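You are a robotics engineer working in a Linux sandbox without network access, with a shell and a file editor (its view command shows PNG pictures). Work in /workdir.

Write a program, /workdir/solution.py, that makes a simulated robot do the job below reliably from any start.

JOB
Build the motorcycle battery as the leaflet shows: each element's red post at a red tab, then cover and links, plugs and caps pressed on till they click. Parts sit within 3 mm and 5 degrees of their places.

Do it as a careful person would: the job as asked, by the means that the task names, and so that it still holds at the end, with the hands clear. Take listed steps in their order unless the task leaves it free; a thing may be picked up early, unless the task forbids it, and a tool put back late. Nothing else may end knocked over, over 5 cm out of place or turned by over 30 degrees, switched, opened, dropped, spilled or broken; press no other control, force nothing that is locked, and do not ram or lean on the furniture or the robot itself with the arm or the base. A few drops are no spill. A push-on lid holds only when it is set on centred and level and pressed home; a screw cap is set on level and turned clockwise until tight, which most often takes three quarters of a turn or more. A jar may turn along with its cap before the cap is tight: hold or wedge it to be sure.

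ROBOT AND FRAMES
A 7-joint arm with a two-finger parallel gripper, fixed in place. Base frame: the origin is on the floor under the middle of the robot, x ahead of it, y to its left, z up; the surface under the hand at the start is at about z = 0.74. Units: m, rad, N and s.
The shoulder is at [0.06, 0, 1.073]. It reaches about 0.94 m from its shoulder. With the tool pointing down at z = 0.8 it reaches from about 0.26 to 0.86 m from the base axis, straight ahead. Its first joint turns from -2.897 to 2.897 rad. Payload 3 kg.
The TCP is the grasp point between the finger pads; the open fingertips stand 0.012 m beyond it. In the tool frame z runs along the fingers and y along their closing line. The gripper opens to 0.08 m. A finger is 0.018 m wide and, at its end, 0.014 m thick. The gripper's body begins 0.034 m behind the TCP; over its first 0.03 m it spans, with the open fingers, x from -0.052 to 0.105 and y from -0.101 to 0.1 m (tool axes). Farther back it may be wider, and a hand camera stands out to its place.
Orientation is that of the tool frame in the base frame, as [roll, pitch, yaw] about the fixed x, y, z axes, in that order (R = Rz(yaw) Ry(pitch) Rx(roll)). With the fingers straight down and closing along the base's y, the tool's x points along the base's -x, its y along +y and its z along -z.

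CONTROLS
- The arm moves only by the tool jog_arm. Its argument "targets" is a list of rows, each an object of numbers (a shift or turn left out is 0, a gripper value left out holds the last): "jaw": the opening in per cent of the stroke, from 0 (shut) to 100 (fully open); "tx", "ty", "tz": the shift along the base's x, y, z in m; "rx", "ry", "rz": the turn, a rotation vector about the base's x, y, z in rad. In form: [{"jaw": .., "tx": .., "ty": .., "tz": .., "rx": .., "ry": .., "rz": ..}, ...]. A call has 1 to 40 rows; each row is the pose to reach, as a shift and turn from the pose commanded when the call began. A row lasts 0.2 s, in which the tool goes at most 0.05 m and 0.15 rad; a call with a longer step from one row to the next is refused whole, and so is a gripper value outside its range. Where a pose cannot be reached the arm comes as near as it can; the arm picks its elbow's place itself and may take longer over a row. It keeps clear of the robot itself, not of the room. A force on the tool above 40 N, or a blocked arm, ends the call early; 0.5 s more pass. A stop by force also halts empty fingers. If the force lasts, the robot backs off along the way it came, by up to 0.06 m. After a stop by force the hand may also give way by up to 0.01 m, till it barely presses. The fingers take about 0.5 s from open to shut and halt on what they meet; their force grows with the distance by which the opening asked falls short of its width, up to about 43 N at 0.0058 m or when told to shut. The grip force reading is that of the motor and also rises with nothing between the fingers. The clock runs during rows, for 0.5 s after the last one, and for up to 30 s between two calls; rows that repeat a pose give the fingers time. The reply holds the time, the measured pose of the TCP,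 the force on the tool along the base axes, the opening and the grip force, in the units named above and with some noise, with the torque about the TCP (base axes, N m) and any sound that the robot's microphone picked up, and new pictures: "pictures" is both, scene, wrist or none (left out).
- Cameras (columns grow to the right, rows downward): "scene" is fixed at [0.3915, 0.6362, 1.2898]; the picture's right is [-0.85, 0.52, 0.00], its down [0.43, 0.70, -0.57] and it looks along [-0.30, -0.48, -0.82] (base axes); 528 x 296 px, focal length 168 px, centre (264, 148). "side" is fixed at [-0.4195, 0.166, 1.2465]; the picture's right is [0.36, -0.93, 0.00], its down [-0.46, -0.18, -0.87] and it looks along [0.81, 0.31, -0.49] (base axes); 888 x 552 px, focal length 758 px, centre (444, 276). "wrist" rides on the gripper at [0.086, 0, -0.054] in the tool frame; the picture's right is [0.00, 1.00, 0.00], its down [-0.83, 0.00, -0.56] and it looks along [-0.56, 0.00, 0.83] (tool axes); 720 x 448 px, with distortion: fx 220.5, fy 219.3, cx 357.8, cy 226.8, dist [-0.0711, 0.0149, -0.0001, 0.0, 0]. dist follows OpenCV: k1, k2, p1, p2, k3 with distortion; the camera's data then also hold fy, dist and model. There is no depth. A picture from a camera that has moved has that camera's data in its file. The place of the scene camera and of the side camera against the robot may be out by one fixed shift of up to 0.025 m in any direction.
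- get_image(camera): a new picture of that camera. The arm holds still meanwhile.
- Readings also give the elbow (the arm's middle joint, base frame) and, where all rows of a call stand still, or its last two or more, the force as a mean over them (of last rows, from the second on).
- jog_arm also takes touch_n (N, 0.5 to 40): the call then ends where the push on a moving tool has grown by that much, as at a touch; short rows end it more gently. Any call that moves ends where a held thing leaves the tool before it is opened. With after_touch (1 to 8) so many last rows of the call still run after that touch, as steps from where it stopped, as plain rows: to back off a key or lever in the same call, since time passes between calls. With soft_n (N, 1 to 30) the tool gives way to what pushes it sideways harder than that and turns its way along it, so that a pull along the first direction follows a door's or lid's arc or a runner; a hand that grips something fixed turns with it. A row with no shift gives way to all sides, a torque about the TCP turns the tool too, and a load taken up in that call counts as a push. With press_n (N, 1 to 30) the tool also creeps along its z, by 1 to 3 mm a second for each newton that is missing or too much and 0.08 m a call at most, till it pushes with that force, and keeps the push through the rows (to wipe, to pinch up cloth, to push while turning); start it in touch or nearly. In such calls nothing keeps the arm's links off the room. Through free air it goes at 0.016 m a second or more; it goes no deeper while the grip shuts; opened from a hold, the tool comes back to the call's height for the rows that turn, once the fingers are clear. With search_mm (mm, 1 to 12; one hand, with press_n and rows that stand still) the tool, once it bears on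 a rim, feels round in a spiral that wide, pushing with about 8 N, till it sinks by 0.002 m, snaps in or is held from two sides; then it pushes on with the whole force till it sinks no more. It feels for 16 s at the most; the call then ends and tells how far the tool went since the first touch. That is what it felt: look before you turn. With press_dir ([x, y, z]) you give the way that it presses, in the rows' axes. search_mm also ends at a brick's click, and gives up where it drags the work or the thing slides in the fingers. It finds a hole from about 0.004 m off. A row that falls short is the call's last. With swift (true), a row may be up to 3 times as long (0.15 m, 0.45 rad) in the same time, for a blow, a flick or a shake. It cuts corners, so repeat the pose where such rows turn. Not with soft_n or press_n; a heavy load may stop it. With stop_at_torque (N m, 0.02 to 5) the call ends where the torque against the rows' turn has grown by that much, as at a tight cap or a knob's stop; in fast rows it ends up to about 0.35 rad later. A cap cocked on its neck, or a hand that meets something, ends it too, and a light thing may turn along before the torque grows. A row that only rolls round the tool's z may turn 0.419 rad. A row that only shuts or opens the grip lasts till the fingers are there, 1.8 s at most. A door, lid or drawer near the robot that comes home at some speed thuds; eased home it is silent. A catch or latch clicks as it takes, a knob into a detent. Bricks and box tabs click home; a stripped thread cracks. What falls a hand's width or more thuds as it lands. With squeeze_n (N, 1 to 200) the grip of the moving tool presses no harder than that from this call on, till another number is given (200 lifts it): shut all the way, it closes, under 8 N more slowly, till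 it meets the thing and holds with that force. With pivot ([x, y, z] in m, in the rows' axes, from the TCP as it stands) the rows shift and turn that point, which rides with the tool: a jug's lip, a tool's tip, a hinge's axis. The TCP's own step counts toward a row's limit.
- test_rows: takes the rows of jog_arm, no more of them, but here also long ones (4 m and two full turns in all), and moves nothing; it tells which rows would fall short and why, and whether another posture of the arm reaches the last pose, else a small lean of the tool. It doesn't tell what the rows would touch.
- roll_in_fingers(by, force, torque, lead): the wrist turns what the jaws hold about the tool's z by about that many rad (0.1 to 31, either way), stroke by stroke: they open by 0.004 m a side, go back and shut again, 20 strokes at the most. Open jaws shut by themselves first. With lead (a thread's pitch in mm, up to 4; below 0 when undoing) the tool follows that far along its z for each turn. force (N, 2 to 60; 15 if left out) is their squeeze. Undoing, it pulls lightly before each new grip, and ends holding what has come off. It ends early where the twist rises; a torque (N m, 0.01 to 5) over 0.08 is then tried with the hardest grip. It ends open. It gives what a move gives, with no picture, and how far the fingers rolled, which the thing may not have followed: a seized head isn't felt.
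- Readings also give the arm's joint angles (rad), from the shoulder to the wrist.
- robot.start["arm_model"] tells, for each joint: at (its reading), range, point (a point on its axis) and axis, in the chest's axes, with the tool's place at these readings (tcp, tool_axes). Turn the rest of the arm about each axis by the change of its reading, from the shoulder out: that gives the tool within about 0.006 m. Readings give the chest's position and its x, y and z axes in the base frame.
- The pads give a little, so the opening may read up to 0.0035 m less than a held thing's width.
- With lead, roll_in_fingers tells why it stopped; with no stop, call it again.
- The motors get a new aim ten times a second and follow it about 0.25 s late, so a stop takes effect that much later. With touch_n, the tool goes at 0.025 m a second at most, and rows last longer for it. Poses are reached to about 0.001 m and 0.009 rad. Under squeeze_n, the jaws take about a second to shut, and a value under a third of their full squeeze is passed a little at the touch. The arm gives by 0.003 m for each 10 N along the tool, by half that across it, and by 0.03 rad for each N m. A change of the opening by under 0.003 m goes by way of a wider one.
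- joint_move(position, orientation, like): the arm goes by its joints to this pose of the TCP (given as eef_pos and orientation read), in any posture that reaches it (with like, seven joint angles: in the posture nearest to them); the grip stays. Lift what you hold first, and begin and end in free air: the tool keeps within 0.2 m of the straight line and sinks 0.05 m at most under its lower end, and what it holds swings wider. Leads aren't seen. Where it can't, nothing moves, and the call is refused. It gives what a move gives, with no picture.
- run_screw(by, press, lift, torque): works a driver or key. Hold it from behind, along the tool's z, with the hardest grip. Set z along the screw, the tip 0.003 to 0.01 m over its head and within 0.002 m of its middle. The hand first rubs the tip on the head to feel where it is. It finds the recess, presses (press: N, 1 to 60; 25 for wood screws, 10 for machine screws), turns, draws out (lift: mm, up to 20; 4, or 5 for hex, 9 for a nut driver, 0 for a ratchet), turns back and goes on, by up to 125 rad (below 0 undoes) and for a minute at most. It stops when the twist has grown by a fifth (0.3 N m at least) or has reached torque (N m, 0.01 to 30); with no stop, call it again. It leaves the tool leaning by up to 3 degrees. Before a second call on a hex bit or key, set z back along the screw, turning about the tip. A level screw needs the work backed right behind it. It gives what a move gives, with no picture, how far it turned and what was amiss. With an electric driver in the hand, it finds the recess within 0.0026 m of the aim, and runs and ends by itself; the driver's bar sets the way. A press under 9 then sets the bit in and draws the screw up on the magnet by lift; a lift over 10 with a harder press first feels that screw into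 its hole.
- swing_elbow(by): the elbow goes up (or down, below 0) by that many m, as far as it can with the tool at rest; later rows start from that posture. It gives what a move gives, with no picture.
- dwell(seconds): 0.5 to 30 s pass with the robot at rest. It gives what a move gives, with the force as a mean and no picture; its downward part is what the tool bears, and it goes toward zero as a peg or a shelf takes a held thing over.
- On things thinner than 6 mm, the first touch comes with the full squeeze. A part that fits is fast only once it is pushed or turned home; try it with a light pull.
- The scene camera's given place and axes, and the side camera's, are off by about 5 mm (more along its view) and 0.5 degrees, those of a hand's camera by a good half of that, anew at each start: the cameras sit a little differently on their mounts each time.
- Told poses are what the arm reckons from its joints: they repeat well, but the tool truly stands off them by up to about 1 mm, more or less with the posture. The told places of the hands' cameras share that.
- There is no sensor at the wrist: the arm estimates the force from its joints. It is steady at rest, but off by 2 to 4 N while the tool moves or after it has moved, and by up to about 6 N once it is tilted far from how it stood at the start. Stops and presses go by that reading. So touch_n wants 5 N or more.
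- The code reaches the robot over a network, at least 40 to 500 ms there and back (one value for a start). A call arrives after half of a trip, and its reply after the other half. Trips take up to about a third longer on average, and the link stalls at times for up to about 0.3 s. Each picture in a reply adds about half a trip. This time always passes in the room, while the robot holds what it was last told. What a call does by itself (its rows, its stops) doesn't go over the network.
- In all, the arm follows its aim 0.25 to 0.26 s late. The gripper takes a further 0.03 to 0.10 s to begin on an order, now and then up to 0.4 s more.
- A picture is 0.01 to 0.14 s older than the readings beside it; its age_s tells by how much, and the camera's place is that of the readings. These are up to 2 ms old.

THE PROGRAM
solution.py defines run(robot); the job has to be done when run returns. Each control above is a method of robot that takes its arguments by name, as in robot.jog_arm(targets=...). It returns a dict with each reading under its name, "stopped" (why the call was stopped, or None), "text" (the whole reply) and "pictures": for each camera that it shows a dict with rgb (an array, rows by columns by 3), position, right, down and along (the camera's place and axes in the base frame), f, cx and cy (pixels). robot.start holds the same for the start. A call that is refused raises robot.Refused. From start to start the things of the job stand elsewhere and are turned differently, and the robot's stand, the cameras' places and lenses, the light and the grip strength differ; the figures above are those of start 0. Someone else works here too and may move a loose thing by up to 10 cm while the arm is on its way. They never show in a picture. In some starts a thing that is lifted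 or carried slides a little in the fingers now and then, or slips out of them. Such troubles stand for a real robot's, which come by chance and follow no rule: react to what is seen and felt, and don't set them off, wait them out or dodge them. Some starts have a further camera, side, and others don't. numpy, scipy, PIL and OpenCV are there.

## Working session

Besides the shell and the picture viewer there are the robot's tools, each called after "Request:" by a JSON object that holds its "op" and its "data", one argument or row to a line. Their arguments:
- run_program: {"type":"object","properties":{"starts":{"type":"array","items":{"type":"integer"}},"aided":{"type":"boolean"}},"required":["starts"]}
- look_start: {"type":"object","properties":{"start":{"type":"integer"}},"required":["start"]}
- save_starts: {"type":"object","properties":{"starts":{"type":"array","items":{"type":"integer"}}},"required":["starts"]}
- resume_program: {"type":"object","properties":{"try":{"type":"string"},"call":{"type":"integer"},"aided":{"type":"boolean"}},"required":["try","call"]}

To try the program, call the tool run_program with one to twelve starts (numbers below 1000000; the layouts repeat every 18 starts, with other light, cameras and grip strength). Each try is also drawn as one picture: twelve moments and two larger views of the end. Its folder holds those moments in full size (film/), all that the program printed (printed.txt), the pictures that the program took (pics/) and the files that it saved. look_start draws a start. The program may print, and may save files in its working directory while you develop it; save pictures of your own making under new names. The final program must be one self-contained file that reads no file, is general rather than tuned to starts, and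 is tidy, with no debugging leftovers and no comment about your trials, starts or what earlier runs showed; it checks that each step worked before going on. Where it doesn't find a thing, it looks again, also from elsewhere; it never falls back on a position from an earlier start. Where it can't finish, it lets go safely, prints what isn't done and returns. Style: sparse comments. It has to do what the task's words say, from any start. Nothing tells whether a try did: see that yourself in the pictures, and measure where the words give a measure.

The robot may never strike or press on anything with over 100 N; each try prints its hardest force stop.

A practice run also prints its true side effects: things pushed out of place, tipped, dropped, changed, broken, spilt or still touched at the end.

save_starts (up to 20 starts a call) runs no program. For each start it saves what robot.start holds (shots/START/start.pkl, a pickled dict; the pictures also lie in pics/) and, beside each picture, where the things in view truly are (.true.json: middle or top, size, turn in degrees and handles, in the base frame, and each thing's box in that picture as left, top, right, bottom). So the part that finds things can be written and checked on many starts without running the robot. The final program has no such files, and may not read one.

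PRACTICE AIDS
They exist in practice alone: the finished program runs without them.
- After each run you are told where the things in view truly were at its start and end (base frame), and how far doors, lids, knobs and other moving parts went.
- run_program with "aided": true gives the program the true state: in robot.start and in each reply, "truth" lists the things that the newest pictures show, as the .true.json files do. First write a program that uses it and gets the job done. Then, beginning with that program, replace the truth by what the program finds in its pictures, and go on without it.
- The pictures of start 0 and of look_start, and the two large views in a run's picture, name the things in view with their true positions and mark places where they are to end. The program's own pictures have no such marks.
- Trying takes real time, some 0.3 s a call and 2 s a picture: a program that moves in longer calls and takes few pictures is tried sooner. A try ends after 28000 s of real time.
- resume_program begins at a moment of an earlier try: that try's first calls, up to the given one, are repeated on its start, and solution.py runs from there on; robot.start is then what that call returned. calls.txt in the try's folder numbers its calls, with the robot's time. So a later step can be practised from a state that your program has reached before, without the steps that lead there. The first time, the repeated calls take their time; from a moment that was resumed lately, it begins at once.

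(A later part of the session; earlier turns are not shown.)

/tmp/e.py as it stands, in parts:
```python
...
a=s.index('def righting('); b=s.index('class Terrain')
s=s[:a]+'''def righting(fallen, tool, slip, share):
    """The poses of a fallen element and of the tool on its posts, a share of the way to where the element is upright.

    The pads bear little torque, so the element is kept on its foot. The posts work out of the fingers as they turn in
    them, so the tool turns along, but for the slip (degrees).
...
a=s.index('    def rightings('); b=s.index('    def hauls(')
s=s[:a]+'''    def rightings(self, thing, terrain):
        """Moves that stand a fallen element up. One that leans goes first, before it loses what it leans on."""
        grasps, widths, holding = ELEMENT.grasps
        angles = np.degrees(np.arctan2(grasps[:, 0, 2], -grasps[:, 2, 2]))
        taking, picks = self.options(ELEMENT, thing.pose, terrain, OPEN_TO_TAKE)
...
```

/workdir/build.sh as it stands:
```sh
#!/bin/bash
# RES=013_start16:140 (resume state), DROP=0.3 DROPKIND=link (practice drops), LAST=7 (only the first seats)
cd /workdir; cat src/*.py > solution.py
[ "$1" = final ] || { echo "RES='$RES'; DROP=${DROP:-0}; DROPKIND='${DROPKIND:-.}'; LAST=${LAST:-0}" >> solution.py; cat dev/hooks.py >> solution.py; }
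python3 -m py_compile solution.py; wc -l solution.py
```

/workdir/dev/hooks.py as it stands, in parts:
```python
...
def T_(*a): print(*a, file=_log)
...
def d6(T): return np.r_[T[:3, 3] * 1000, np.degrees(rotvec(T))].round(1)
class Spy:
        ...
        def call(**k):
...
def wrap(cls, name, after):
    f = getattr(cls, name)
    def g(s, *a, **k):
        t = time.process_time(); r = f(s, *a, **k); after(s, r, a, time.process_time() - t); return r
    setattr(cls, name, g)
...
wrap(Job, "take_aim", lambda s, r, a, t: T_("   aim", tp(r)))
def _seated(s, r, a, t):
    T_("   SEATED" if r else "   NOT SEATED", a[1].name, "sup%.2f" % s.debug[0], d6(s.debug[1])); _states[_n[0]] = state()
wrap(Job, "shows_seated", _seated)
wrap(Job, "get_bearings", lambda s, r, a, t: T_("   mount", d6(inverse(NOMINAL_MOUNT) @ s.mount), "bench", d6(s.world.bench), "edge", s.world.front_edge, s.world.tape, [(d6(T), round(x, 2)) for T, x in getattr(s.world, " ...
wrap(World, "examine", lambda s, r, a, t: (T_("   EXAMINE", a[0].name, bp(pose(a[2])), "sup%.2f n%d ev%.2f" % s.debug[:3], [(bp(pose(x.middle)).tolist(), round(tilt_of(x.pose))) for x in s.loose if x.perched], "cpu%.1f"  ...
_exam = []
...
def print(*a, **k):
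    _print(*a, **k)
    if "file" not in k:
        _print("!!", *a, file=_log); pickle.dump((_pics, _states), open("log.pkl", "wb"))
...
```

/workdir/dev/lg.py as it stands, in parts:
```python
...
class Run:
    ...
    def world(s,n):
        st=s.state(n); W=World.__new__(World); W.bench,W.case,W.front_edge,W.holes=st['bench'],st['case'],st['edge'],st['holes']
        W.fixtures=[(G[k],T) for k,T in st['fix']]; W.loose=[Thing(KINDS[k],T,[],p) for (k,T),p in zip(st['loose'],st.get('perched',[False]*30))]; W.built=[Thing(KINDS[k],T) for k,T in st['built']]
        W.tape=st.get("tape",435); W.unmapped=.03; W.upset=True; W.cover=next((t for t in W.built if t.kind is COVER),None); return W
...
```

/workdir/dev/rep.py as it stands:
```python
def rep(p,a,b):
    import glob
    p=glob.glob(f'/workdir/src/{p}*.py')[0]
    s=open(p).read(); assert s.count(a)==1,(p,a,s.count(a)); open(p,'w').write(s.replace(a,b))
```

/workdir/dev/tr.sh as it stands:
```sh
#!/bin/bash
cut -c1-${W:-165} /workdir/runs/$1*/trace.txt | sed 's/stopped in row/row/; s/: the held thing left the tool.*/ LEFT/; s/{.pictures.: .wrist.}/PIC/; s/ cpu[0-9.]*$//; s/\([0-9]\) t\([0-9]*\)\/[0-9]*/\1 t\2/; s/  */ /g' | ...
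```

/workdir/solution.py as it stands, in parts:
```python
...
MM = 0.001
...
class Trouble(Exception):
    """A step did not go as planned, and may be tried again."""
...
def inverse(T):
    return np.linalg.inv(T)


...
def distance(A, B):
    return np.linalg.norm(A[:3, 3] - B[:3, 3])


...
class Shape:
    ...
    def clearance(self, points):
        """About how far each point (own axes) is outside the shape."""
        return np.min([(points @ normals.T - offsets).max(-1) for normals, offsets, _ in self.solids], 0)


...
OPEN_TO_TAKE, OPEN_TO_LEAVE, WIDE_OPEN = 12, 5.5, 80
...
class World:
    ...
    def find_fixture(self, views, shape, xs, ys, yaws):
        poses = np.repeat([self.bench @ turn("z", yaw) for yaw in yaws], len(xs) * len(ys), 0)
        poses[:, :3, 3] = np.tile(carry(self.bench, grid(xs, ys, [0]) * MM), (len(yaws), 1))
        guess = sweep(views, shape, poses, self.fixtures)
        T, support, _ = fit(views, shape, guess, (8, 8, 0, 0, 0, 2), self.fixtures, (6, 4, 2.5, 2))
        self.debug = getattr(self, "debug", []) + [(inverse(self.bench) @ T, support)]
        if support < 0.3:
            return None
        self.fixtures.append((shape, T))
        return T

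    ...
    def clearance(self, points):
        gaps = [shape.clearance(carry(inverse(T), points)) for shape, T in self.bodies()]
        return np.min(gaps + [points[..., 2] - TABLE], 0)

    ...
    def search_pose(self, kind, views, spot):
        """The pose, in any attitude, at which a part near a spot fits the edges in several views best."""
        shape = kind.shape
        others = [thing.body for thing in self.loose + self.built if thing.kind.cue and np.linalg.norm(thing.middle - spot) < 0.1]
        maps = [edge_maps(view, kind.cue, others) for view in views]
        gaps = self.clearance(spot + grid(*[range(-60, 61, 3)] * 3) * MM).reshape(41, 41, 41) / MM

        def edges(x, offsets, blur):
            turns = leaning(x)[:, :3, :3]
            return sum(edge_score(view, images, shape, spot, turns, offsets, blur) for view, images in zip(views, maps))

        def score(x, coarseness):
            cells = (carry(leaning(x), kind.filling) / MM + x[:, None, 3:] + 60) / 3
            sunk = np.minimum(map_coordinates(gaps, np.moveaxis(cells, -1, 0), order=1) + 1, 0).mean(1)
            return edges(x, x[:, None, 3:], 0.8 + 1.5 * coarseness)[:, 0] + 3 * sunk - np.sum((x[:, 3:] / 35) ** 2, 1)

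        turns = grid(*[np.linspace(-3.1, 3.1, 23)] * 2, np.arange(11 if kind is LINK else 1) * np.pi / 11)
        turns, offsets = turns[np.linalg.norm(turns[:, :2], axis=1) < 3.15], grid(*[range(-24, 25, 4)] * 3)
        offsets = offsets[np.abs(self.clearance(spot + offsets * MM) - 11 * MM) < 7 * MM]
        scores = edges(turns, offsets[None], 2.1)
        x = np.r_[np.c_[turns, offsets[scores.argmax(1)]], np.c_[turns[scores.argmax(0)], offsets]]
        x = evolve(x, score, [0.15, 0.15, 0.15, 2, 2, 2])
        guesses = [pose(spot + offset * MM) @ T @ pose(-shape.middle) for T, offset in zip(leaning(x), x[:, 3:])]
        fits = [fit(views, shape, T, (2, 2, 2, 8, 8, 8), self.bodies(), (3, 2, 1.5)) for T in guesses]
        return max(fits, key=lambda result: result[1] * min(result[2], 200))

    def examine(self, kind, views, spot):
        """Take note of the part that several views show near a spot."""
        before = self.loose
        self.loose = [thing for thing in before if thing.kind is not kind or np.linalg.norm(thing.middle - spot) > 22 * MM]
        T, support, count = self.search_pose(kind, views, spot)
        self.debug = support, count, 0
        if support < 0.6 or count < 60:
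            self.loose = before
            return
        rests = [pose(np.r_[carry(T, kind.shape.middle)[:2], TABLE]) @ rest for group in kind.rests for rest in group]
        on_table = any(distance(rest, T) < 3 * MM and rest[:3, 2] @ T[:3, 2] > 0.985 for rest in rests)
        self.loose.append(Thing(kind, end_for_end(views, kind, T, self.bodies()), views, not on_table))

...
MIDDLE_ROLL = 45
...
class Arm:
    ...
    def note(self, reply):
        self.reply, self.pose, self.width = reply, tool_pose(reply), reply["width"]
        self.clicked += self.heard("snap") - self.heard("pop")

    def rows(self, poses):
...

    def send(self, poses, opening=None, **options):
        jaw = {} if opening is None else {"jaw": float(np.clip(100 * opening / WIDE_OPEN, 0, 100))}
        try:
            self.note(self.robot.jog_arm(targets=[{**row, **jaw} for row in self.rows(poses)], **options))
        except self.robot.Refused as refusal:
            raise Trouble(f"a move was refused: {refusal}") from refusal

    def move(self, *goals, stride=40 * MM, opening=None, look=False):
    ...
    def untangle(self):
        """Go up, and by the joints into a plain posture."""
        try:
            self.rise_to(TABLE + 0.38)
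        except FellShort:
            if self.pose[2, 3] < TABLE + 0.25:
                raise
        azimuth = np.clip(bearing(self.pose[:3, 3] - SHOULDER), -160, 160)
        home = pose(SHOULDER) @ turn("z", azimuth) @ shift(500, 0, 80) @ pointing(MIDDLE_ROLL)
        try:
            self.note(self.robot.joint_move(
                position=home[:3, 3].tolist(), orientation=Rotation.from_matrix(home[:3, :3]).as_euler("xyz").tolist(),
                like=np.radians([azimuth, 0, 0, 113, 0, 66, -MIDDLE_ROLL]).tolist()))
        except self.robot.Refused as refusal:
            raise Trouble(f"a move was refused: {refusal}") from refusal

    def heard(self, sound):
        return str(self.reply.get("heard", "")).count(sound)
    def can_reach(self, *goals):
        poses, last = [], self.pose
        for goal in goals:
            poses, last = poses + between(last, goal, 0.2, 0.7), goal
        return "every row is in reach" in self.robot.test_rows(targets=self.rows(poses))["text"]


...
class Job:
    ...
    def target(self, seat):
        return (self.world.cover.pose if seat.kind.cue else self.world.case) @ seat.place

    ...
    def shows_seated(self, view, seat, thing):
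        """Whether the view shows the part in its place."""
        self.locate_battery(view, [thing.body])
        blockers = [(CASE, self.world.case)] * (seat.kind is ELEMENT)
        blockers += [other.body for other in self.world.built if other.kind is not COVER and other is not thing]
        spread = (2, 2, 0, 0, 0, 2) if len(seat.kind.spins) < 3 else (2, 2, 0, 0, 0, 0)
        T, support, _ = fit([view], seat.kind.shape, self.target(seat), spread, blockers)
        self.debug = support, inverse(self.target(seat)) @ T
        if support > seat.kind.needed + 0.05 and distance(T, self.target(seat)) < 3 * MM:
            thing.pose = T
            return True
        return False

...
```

```bash
cd /workdir && python3 - <<'E'
import re,glob,collections,numpy as np
d=collections.defaultdict(list); g=[]
for f in sorted(glob.glob('/workdir/runs/02[56]_*/trace.txt')):
    t=open(f).read()
    for k,s in re.findall(r'   SEATED (element|cover|link|plug|red cap|blue cap).* sup([\d.]+)',t): d[k].append(float(s))
    for s,k in re.findall(r'grip .* sup([\d.]+)\n(?:.*\n){1,14}?   SEATED (element|cover|link|plug|red cap|blue cap)',t): d['grip '+k].append(float(s))
for k,v in d.items(): print(k,len(v),np.percentile(v,[0,5,50]).round(2))
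E
W=150 dev/tr.sh 026_start44 | grep -B6 -A3 "NOT SEATED" | cut -c1-130; echo; W=150 dev/tr.sh 026_start52 | grep -B18 -A3 "EXAMINE" | grep "plan\|EXAM\|grip" | cut -c1-150; echo;  W=150 dev/tr.sh 026_start40 | awk '/SEATED cover/{f=1} /SEATED link 1-2/{f=0} f' | grep "plan\|EXAM\|grip\|!!\|test" | cut -c1-150
```

```text
element 108 [0.6 0.8 1. ]
cover 18 [0.84 0.86 0.9 ]
link 90 [0.86 0.92 0.98]
red cap 18 [0.54 0.54 0.63]
blue cap 18 [0.56 0.58 0.63]
plug 108 [0.72 0.95 1.  ]
grip element 108 [0.58 0.66 0.78]
grip cover 18 [0.64 0.67 0.71]
grip link 90 [0.74 0.84 0.9 ]
grip red cap 18 [0.83 0.83 0.97]
grip blue cap 18 [0.74 0.78 0.9 ]
grip plug 108 [0.68 0.74 0.88]
114 t232 2 [-270.3 -69.2 154.5] h-270 t-25 w79.9 F [-2.7 -0.5 -1.2] 
115 t235 12 PIC [-59.9 115.8 143.9] h-270 t-15 w79.9 F [-2.2 0.2 0.2] 
117 t240 2 [-59.7 115.9 154.5] h-270 t-15 w79.9 F [-2.1 -1.2 -0.3] 
118 t242 10 PIC [ -59.7 -109.5 142.9] h90 t-25 w79.9 F [-1.2 -0.5 0.1] 
120 t245 2 [ -60. -109.7 155. ] h90 t-25 w79.9 F [-2.3 1.2 0.2] 
121 t248 9 PIC [ 60.5 20.8 149.9] h90 t-25 w79.9 F [-1.5 0.1 -0.4] 
 NOT SEATED element 2 sup0.01 [-0.1 -0. 0. 0. 0. -0.1]
123 t252 2 [ 60.8 21. 155.2] h90 t-25 w79.9 F [-1.7 -0.3 -0.5] 
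124 t256 18 PIC [-290.4 58.8 142.5] h-200 t-25 w79.9 F [-0.8 0.1 -0.8] 
126 t260 2 [-290.8 59.4 154.7] h-200 t-25 w79.9 F [-1.7 -1.3 -0.8] 

 plan link [491.4 -14.2 11.5] up1 cost51.4 pick [486.5 -15.4 16.7] h14 t25 place [ 320. -103.1 16.7] h90 t25 pinch
 plan link [493. -13.6 11.5] up1 cost51.6 pick [488.1 -14.8 16.7] h14 t25 place [ 320. -103.1 16.7] h90 t25 pinch
 EXAMINE link [319.6 -97. 11.6] sup0.83 n515 ev0.00 []
 plan link [320.7 -98.4 10.9] up1 cost1.1 pick [320.6 -98.4 23.9] h-270 t0 place [ 32.5 -26.3 138.4] h-180 t0 seat

 plan link [224.7 -35.4 11.5] up1 cost1.1 pick [224.7 -35.4 24.5] h-270 t0 place [-64.7 26.4 138.6] h-180 t0 seat
 plan link [224.1 -35. 11.5] up1 cost0.9 pick [224.1 -35. 24.5] h-270 t0 place [-64.7 26.4 138.6] h-180 t0 seat
!! link 1-2: the fingers didn't close on the link as they should
 plan link [280.3 -58.6 11.5] up1 cost1.4 pick [280.3 -58.6 26. ] h-270 t5 place [-64.7 26.4 140.1] h-180 t5 seat
 plan link [280.4 -58.6 11.5] up1 cost1.4 pick [280.4 -58.6 26. ] h-270 t5 place [-64.7 26.4 140.1] h-180 t5 seat
!! link 1-2: row 9 LEFT
 EXAMINE link [284.4 -35.6 9. ] sup0.70 n540 ev0.00 []
 plan link [241.5 26.4 11.5] up1 cost3.3 pick [241.5 26.4 26. ] h90 t15 place [-64.7 26.4 140.1] h-180 t15 seat
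 plan link [241.9 26.4 11.5] up1 cost3.1 pick [241.9 26.4 26. ] h90 t15 place [-64.7 26.4 140.1] h-180 t15 seat
!! link 1-2: row 7 LEFT
 plan link [233.9 29.6 11.5] up1 cost2.7 pick [233.9 29.6 26. ] h56 t10 place [-64.7 26.4 140.1] h-180 t10 seat
 plan link [234.1 30. 11.5] up1 cost2.7 pick [234.1 30. 26. ] h56 t10 place [-64.7 26.4 140.1] h-180 t10 seat
 grip [-0.3 0.1 -1.2 -0. -0.5 0. ] sup0.85
```

```bash
cd /workdir && python3 - <<'E'
import sys; sys.path.insert(0,'dev')
from rep import rep
rep('d_','''        self.debug = getattr(self, "debug", []) + [(inverse(self.bench) @ T, support)]
''','')
rep('d_','''        self.debug = support, count, 0
''','')
rep('g_','''        self.debug = support, inverse(self.target(seat)) @ T
''','')
rep('g_','''        if support > seat.kind.needed + 0.05 and distance(T, self.target(seat)) < 3 * MM:''','''        # What has clicked needs less proof, and a cap hardly shows against its ring.
        needed = seat.kind.needed + (-0.05 if seat.kind.clicks else 0.05)
        if support > needed and distance(T, self.target(seat)) < 3 * MM:''')
rep('d_','''        offsets = offsets[np.abs(self.clearance(spot + offsets * MM) - 11 * MM) < 7 * MM]
''','''        off_rest = np.abs(self.clearance(spot + offsets * MM) - 11 * MM)
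        offsets = offsets[off_rest < off_rest.min() + 7 * MM]
''')
rep('e_','''    def send(self, poses, opening=None, **options):
        jaw = {} if opening is None else {"jaw": float(np.clip(100 * opening / WIDE_OPEN, 0, 100))}
        try:
            self.note(self.robot.jog_arm(targets=[{**row, **jaw} for row in self.rows(poses)], **options))
        except self.robot.Refused as refusal:
            raise Trouble(f"a move was refused: {refusal}") from refusal
''','''    def call(self, control, **arguments):
        try:
            return control(**arguments)
        except self.robot.Refused as refusal:
            raise Trouble(f"a call was refused: {refusal}") from refusal

    def send(self, poses, opening=None, **options):
        jaw = {} if opening is None else {"jaw": float(np.clip(100 * opening / WIDE_OPEN, 0, 100))}
        self.note(self.call(self.robot.jog_arm, targets=[{**row, **jaw} for row in self.rows(poses)], **options))
''')
rep('e_','''        try:
            self.note(self.robot.joint_move(
                position=home[:3, 3].tolist(), orientation=Rotation.from_matrix(home[:3, :3]).as_euler("xyz").tolist(),
                like=np.radians([azimuth, 0, 0, 113, 0, 66, -MIDDLE_ROLL]).tolist()))
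        except self.robot.Refused as refusal:
            raise Trouble(f"a move was refused: {refusal}") from refusal
''','''        self.note(self.call(self.robot.joint_move, position=home[:3, 3].tolist(),
                            orientation=Rotation.from_matrix(home[:3, :3]).as_euler("xyz").tolist(),
                            like=np.radians([azimuth, 0, 0, 113, 0, 66, -MIDDLE_ROLL]).tolist()))
''')
rep('e_','''self.robot.test_rows(targets=self.rows(poses))["text"]''','''self.call(self.robot.test_rows, targets=self.rows(poses))["text"]''')
s=open('dev/hooks.py').read()
s=s.replace('''def _seated(s, r, a, t):
    T_("   SEATED" if r else "   NOT SEATED", a[1].name, "sup%.2f" % s.debug[0], d6(s.debug[1]))''','''_fit = fit; _lastfit = [None]; _lastsearch = [None]
def fit(*a, **k):
    _lastfit[0] = _fit(*a, **k); return _lastfit[0]
wrap(World, "search_pose", lambda s, r, a, t: _lastsearch.__setitem__(0, r))
def _seated(s, r, a, t):
    T_("   SEATED" if r else "   NOT SEATED", a[1].name, "sup%.2f" % _lastfit[0][1], d6(inverse(s.target(a[1])) @ _lastfit[0][0]))''')
s=s.replace('''[(d6(T), round(x, 2)) for T, x in getattr(s.world, "debug", [])]''','''[d6(inverse(s.world.bench) @ T) for _, T in s.world.fixtures[3:5]]''')
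s=s.replace('''"sup%.2f n%d ev%.2f" % s.debug[:3]''','''"sup%.2f n%d" % _lastsearch[0][1:]''')
open('dev/hooks.py','w').write(s)
E
./build.sh final; grep -n "debug\|dbg\|print(" solution.py; python3 -m pyflakes solution.py 2>&1 | head -3; python3 - <<'E'
import ast,re,collections
src=open('/workdir/solution.py').read(); tree=ast.parse(src)
names=collections.Counter(re.findall(r'[A-Za-z_]\w*',src))
for n in ast.walk(tree):
    if isinstance(n,(ast.FunctionDef,ast.ClassDef)) and names[n.name]<2: print('unused',n.name)
    if isinstance(n,ast.Name) and isinstance(n.ctx,ast.Store) and names[n.id]<2: print('unused var',n.id,n.lineno)
    if isinstance(n,ast.Attribute) and isinstance(n.ctx,ast.Store) and names[n.attr]<2: print('unused attr',n.attr,n.lineno)
    if isinstance(n,ast.alias) and names[n.asname or n.name.split('.')[0]]<2: print('unused import',n.name)
for f in ast.walk(tree):
    if isinstance(f,ast.FunctionDef):
        loads={n.id for n in ast.walk(f) if isinstance(n,ast.Name) and isinstance(n.ctx,ast.Load)}
        for v in {n.id for n in ast.walk(f) if isinstance(n,ast.Name) and isinstance(n.ctx,ast.Store)}|{a.arg for a in f.args.args}:
            if v not in loads and v not in('_','self'): print('local unused',f.name,v)
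for i,l in enumerate(src.split('\n')):
    if len(l)>120: print(i+1,len(l),l.strip()[:170])
E
ls pics | grep -i leaf
```

```text
2121 solution.py
2098:                    print(f"{seat.name}: {trouble}")
2110:            print(f"the hand could not be taken clear: {trouble}")
2117:        print("the battery is built")
2119:        print(f"stopped: {reason}")
2120:        print("not done:", ", ".join(seat.name for seat in seats if seat not in job.filled) or "the last check")
python3.13: No module named pyflakes
unused run
local unused detours grasps
534 124 points, along, face, other = (rows[::4] for rows in (shape.points - shape.middle, shape.along, shape.face, shape.other))
721 121 return other.kind.shape.clearance(carry(inverse(other.pose) @ self.pose, self.kind.shape.points)).min() < -4 * MM
774 124 (grid([0], [-42, -12, 0, 12, 42], [82]), UP, (-0.5, 1)), (grid([0], range(-40, 41, 20), [0]), -UP, (-0.5, 1))]
778 124 inside = np.vstack([grid([side * 11.5], (-36, 36), (10, 30, 50, 70)), grid([side * 11.5], (-12, 12), (10, 40, 70))])
827 123 return np.sum(np.sum(blurred[row, column] * shown, -1) * np.where(normals.any(1), np.clip(4 * facing, 0, 1), 1), 1)
941 121 ray = unit(thing.middle - thing.views[0].eye) * MM if thing.views and tilt_of(thing.pose) > 4 else 0 * UP
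953 124 if support > needed and count > 120 and all(np.linalg.norm(new.middle - old.middle) > 20 * MM for old in known):
954 122 self.loose = [t for t in self.loose if kind.shape.clearance(carry(inverse(T), t.middle)) > 3 * MM] + [new]
985 121 for thing in self.loose + self.built if thing.kind in (ELEMENT, COVER, RED_CAP)]
1119 124 _, _, stats, middles = cv2.connectedComponentsWithStats(cv2.morphologyEx(patches, cv2.MORPH_CLOSE, np.ones((9, 9))))
1133 130 others = [thing.body for thing in self.loose + self.built if thing.kind.cue and np.linalg.norm(thing.middle - spot) < 0.1]
1160 123 self.loose = [thing for thing in before if thing.kind is not kind or np.linalg.norm(thing.middle - spot) > 22 * MM]
1183 124 return [thing.middle for thing in things if not thing.perched and (kind is LINK and tilt_of(thing.pose) > 10 or any(
1345 121 return element, element @ shift(z=101 - 3 * share) @ turn("y", share * slip) @ shift(z=-101) @ inverse(fallen) @ tool
1456 122 cost = (np.maximum(stretch - 0.66, 0) / 0.03) ** 2 + (roll / 150) ** 4 + (np.maximum(0.3 - beside, 0) / 0.05) ** 2
1544 121 spots = [carry(thing.pose, point * MM) for point, normal in kind.flats if (thing.pose[2, :3] @ normal) > 0.9]
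1545 122 presses = np.array([pose(spot) @ pointing(heading, tilt) @ shift(-9 * np.sign(tilt), 0, -12) for spot in spots
1584 123 yield Move(LAST_RESORT + cost.min() + leaving.min(), "pinch", thing, width, pick, places[leaving.argmin()])
1708 121 arm.move(pose(UP * max(0, lookout[2, 3] - arm.pose[2, 3])) @ arm.pose, lookout, opening=WIDE_OPEN, look=True)
1958 124 self.travel(shift(z=60 if measure or self.held.kind.cue else 130) @ resting @ inverse(self.held.pose), look=measure)
```

```bash
cd /workdir && ls && wc -l src/* && cat build.sh
```

```text
__pycache__
all_truth.txt
backup
build.sh
dev
pics
runs
shots
solution.py
src
start0
tools_list.py
tools_list2.py
   191 src/a_geom.py
   215 src/b_models.py
   289 src/c_vision.py
   489 src/d_world.py
   127 src/e_arm.py
   343 src/f_plan.py
   467 src/g_job.py
  2121 total
#!/bin/bash
# RES=013_start16:140 (resume state), DROP=0.3 DROPKIND=link (practice drops), LAST=7 (only the first seats)
cd /workdir; cat src/*.py > solution.py
[ "$1" = final ] || { echo "RES='$RES'; DROP=${DROP:-0}; DROPKIND='${DROPKIND:-.}'; LAST=${LAST:-0}" >> solution.py; cat dev/hooks.py >> solution.py; }
python3 -m py_compile solution.py; wc -l solution.py
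```

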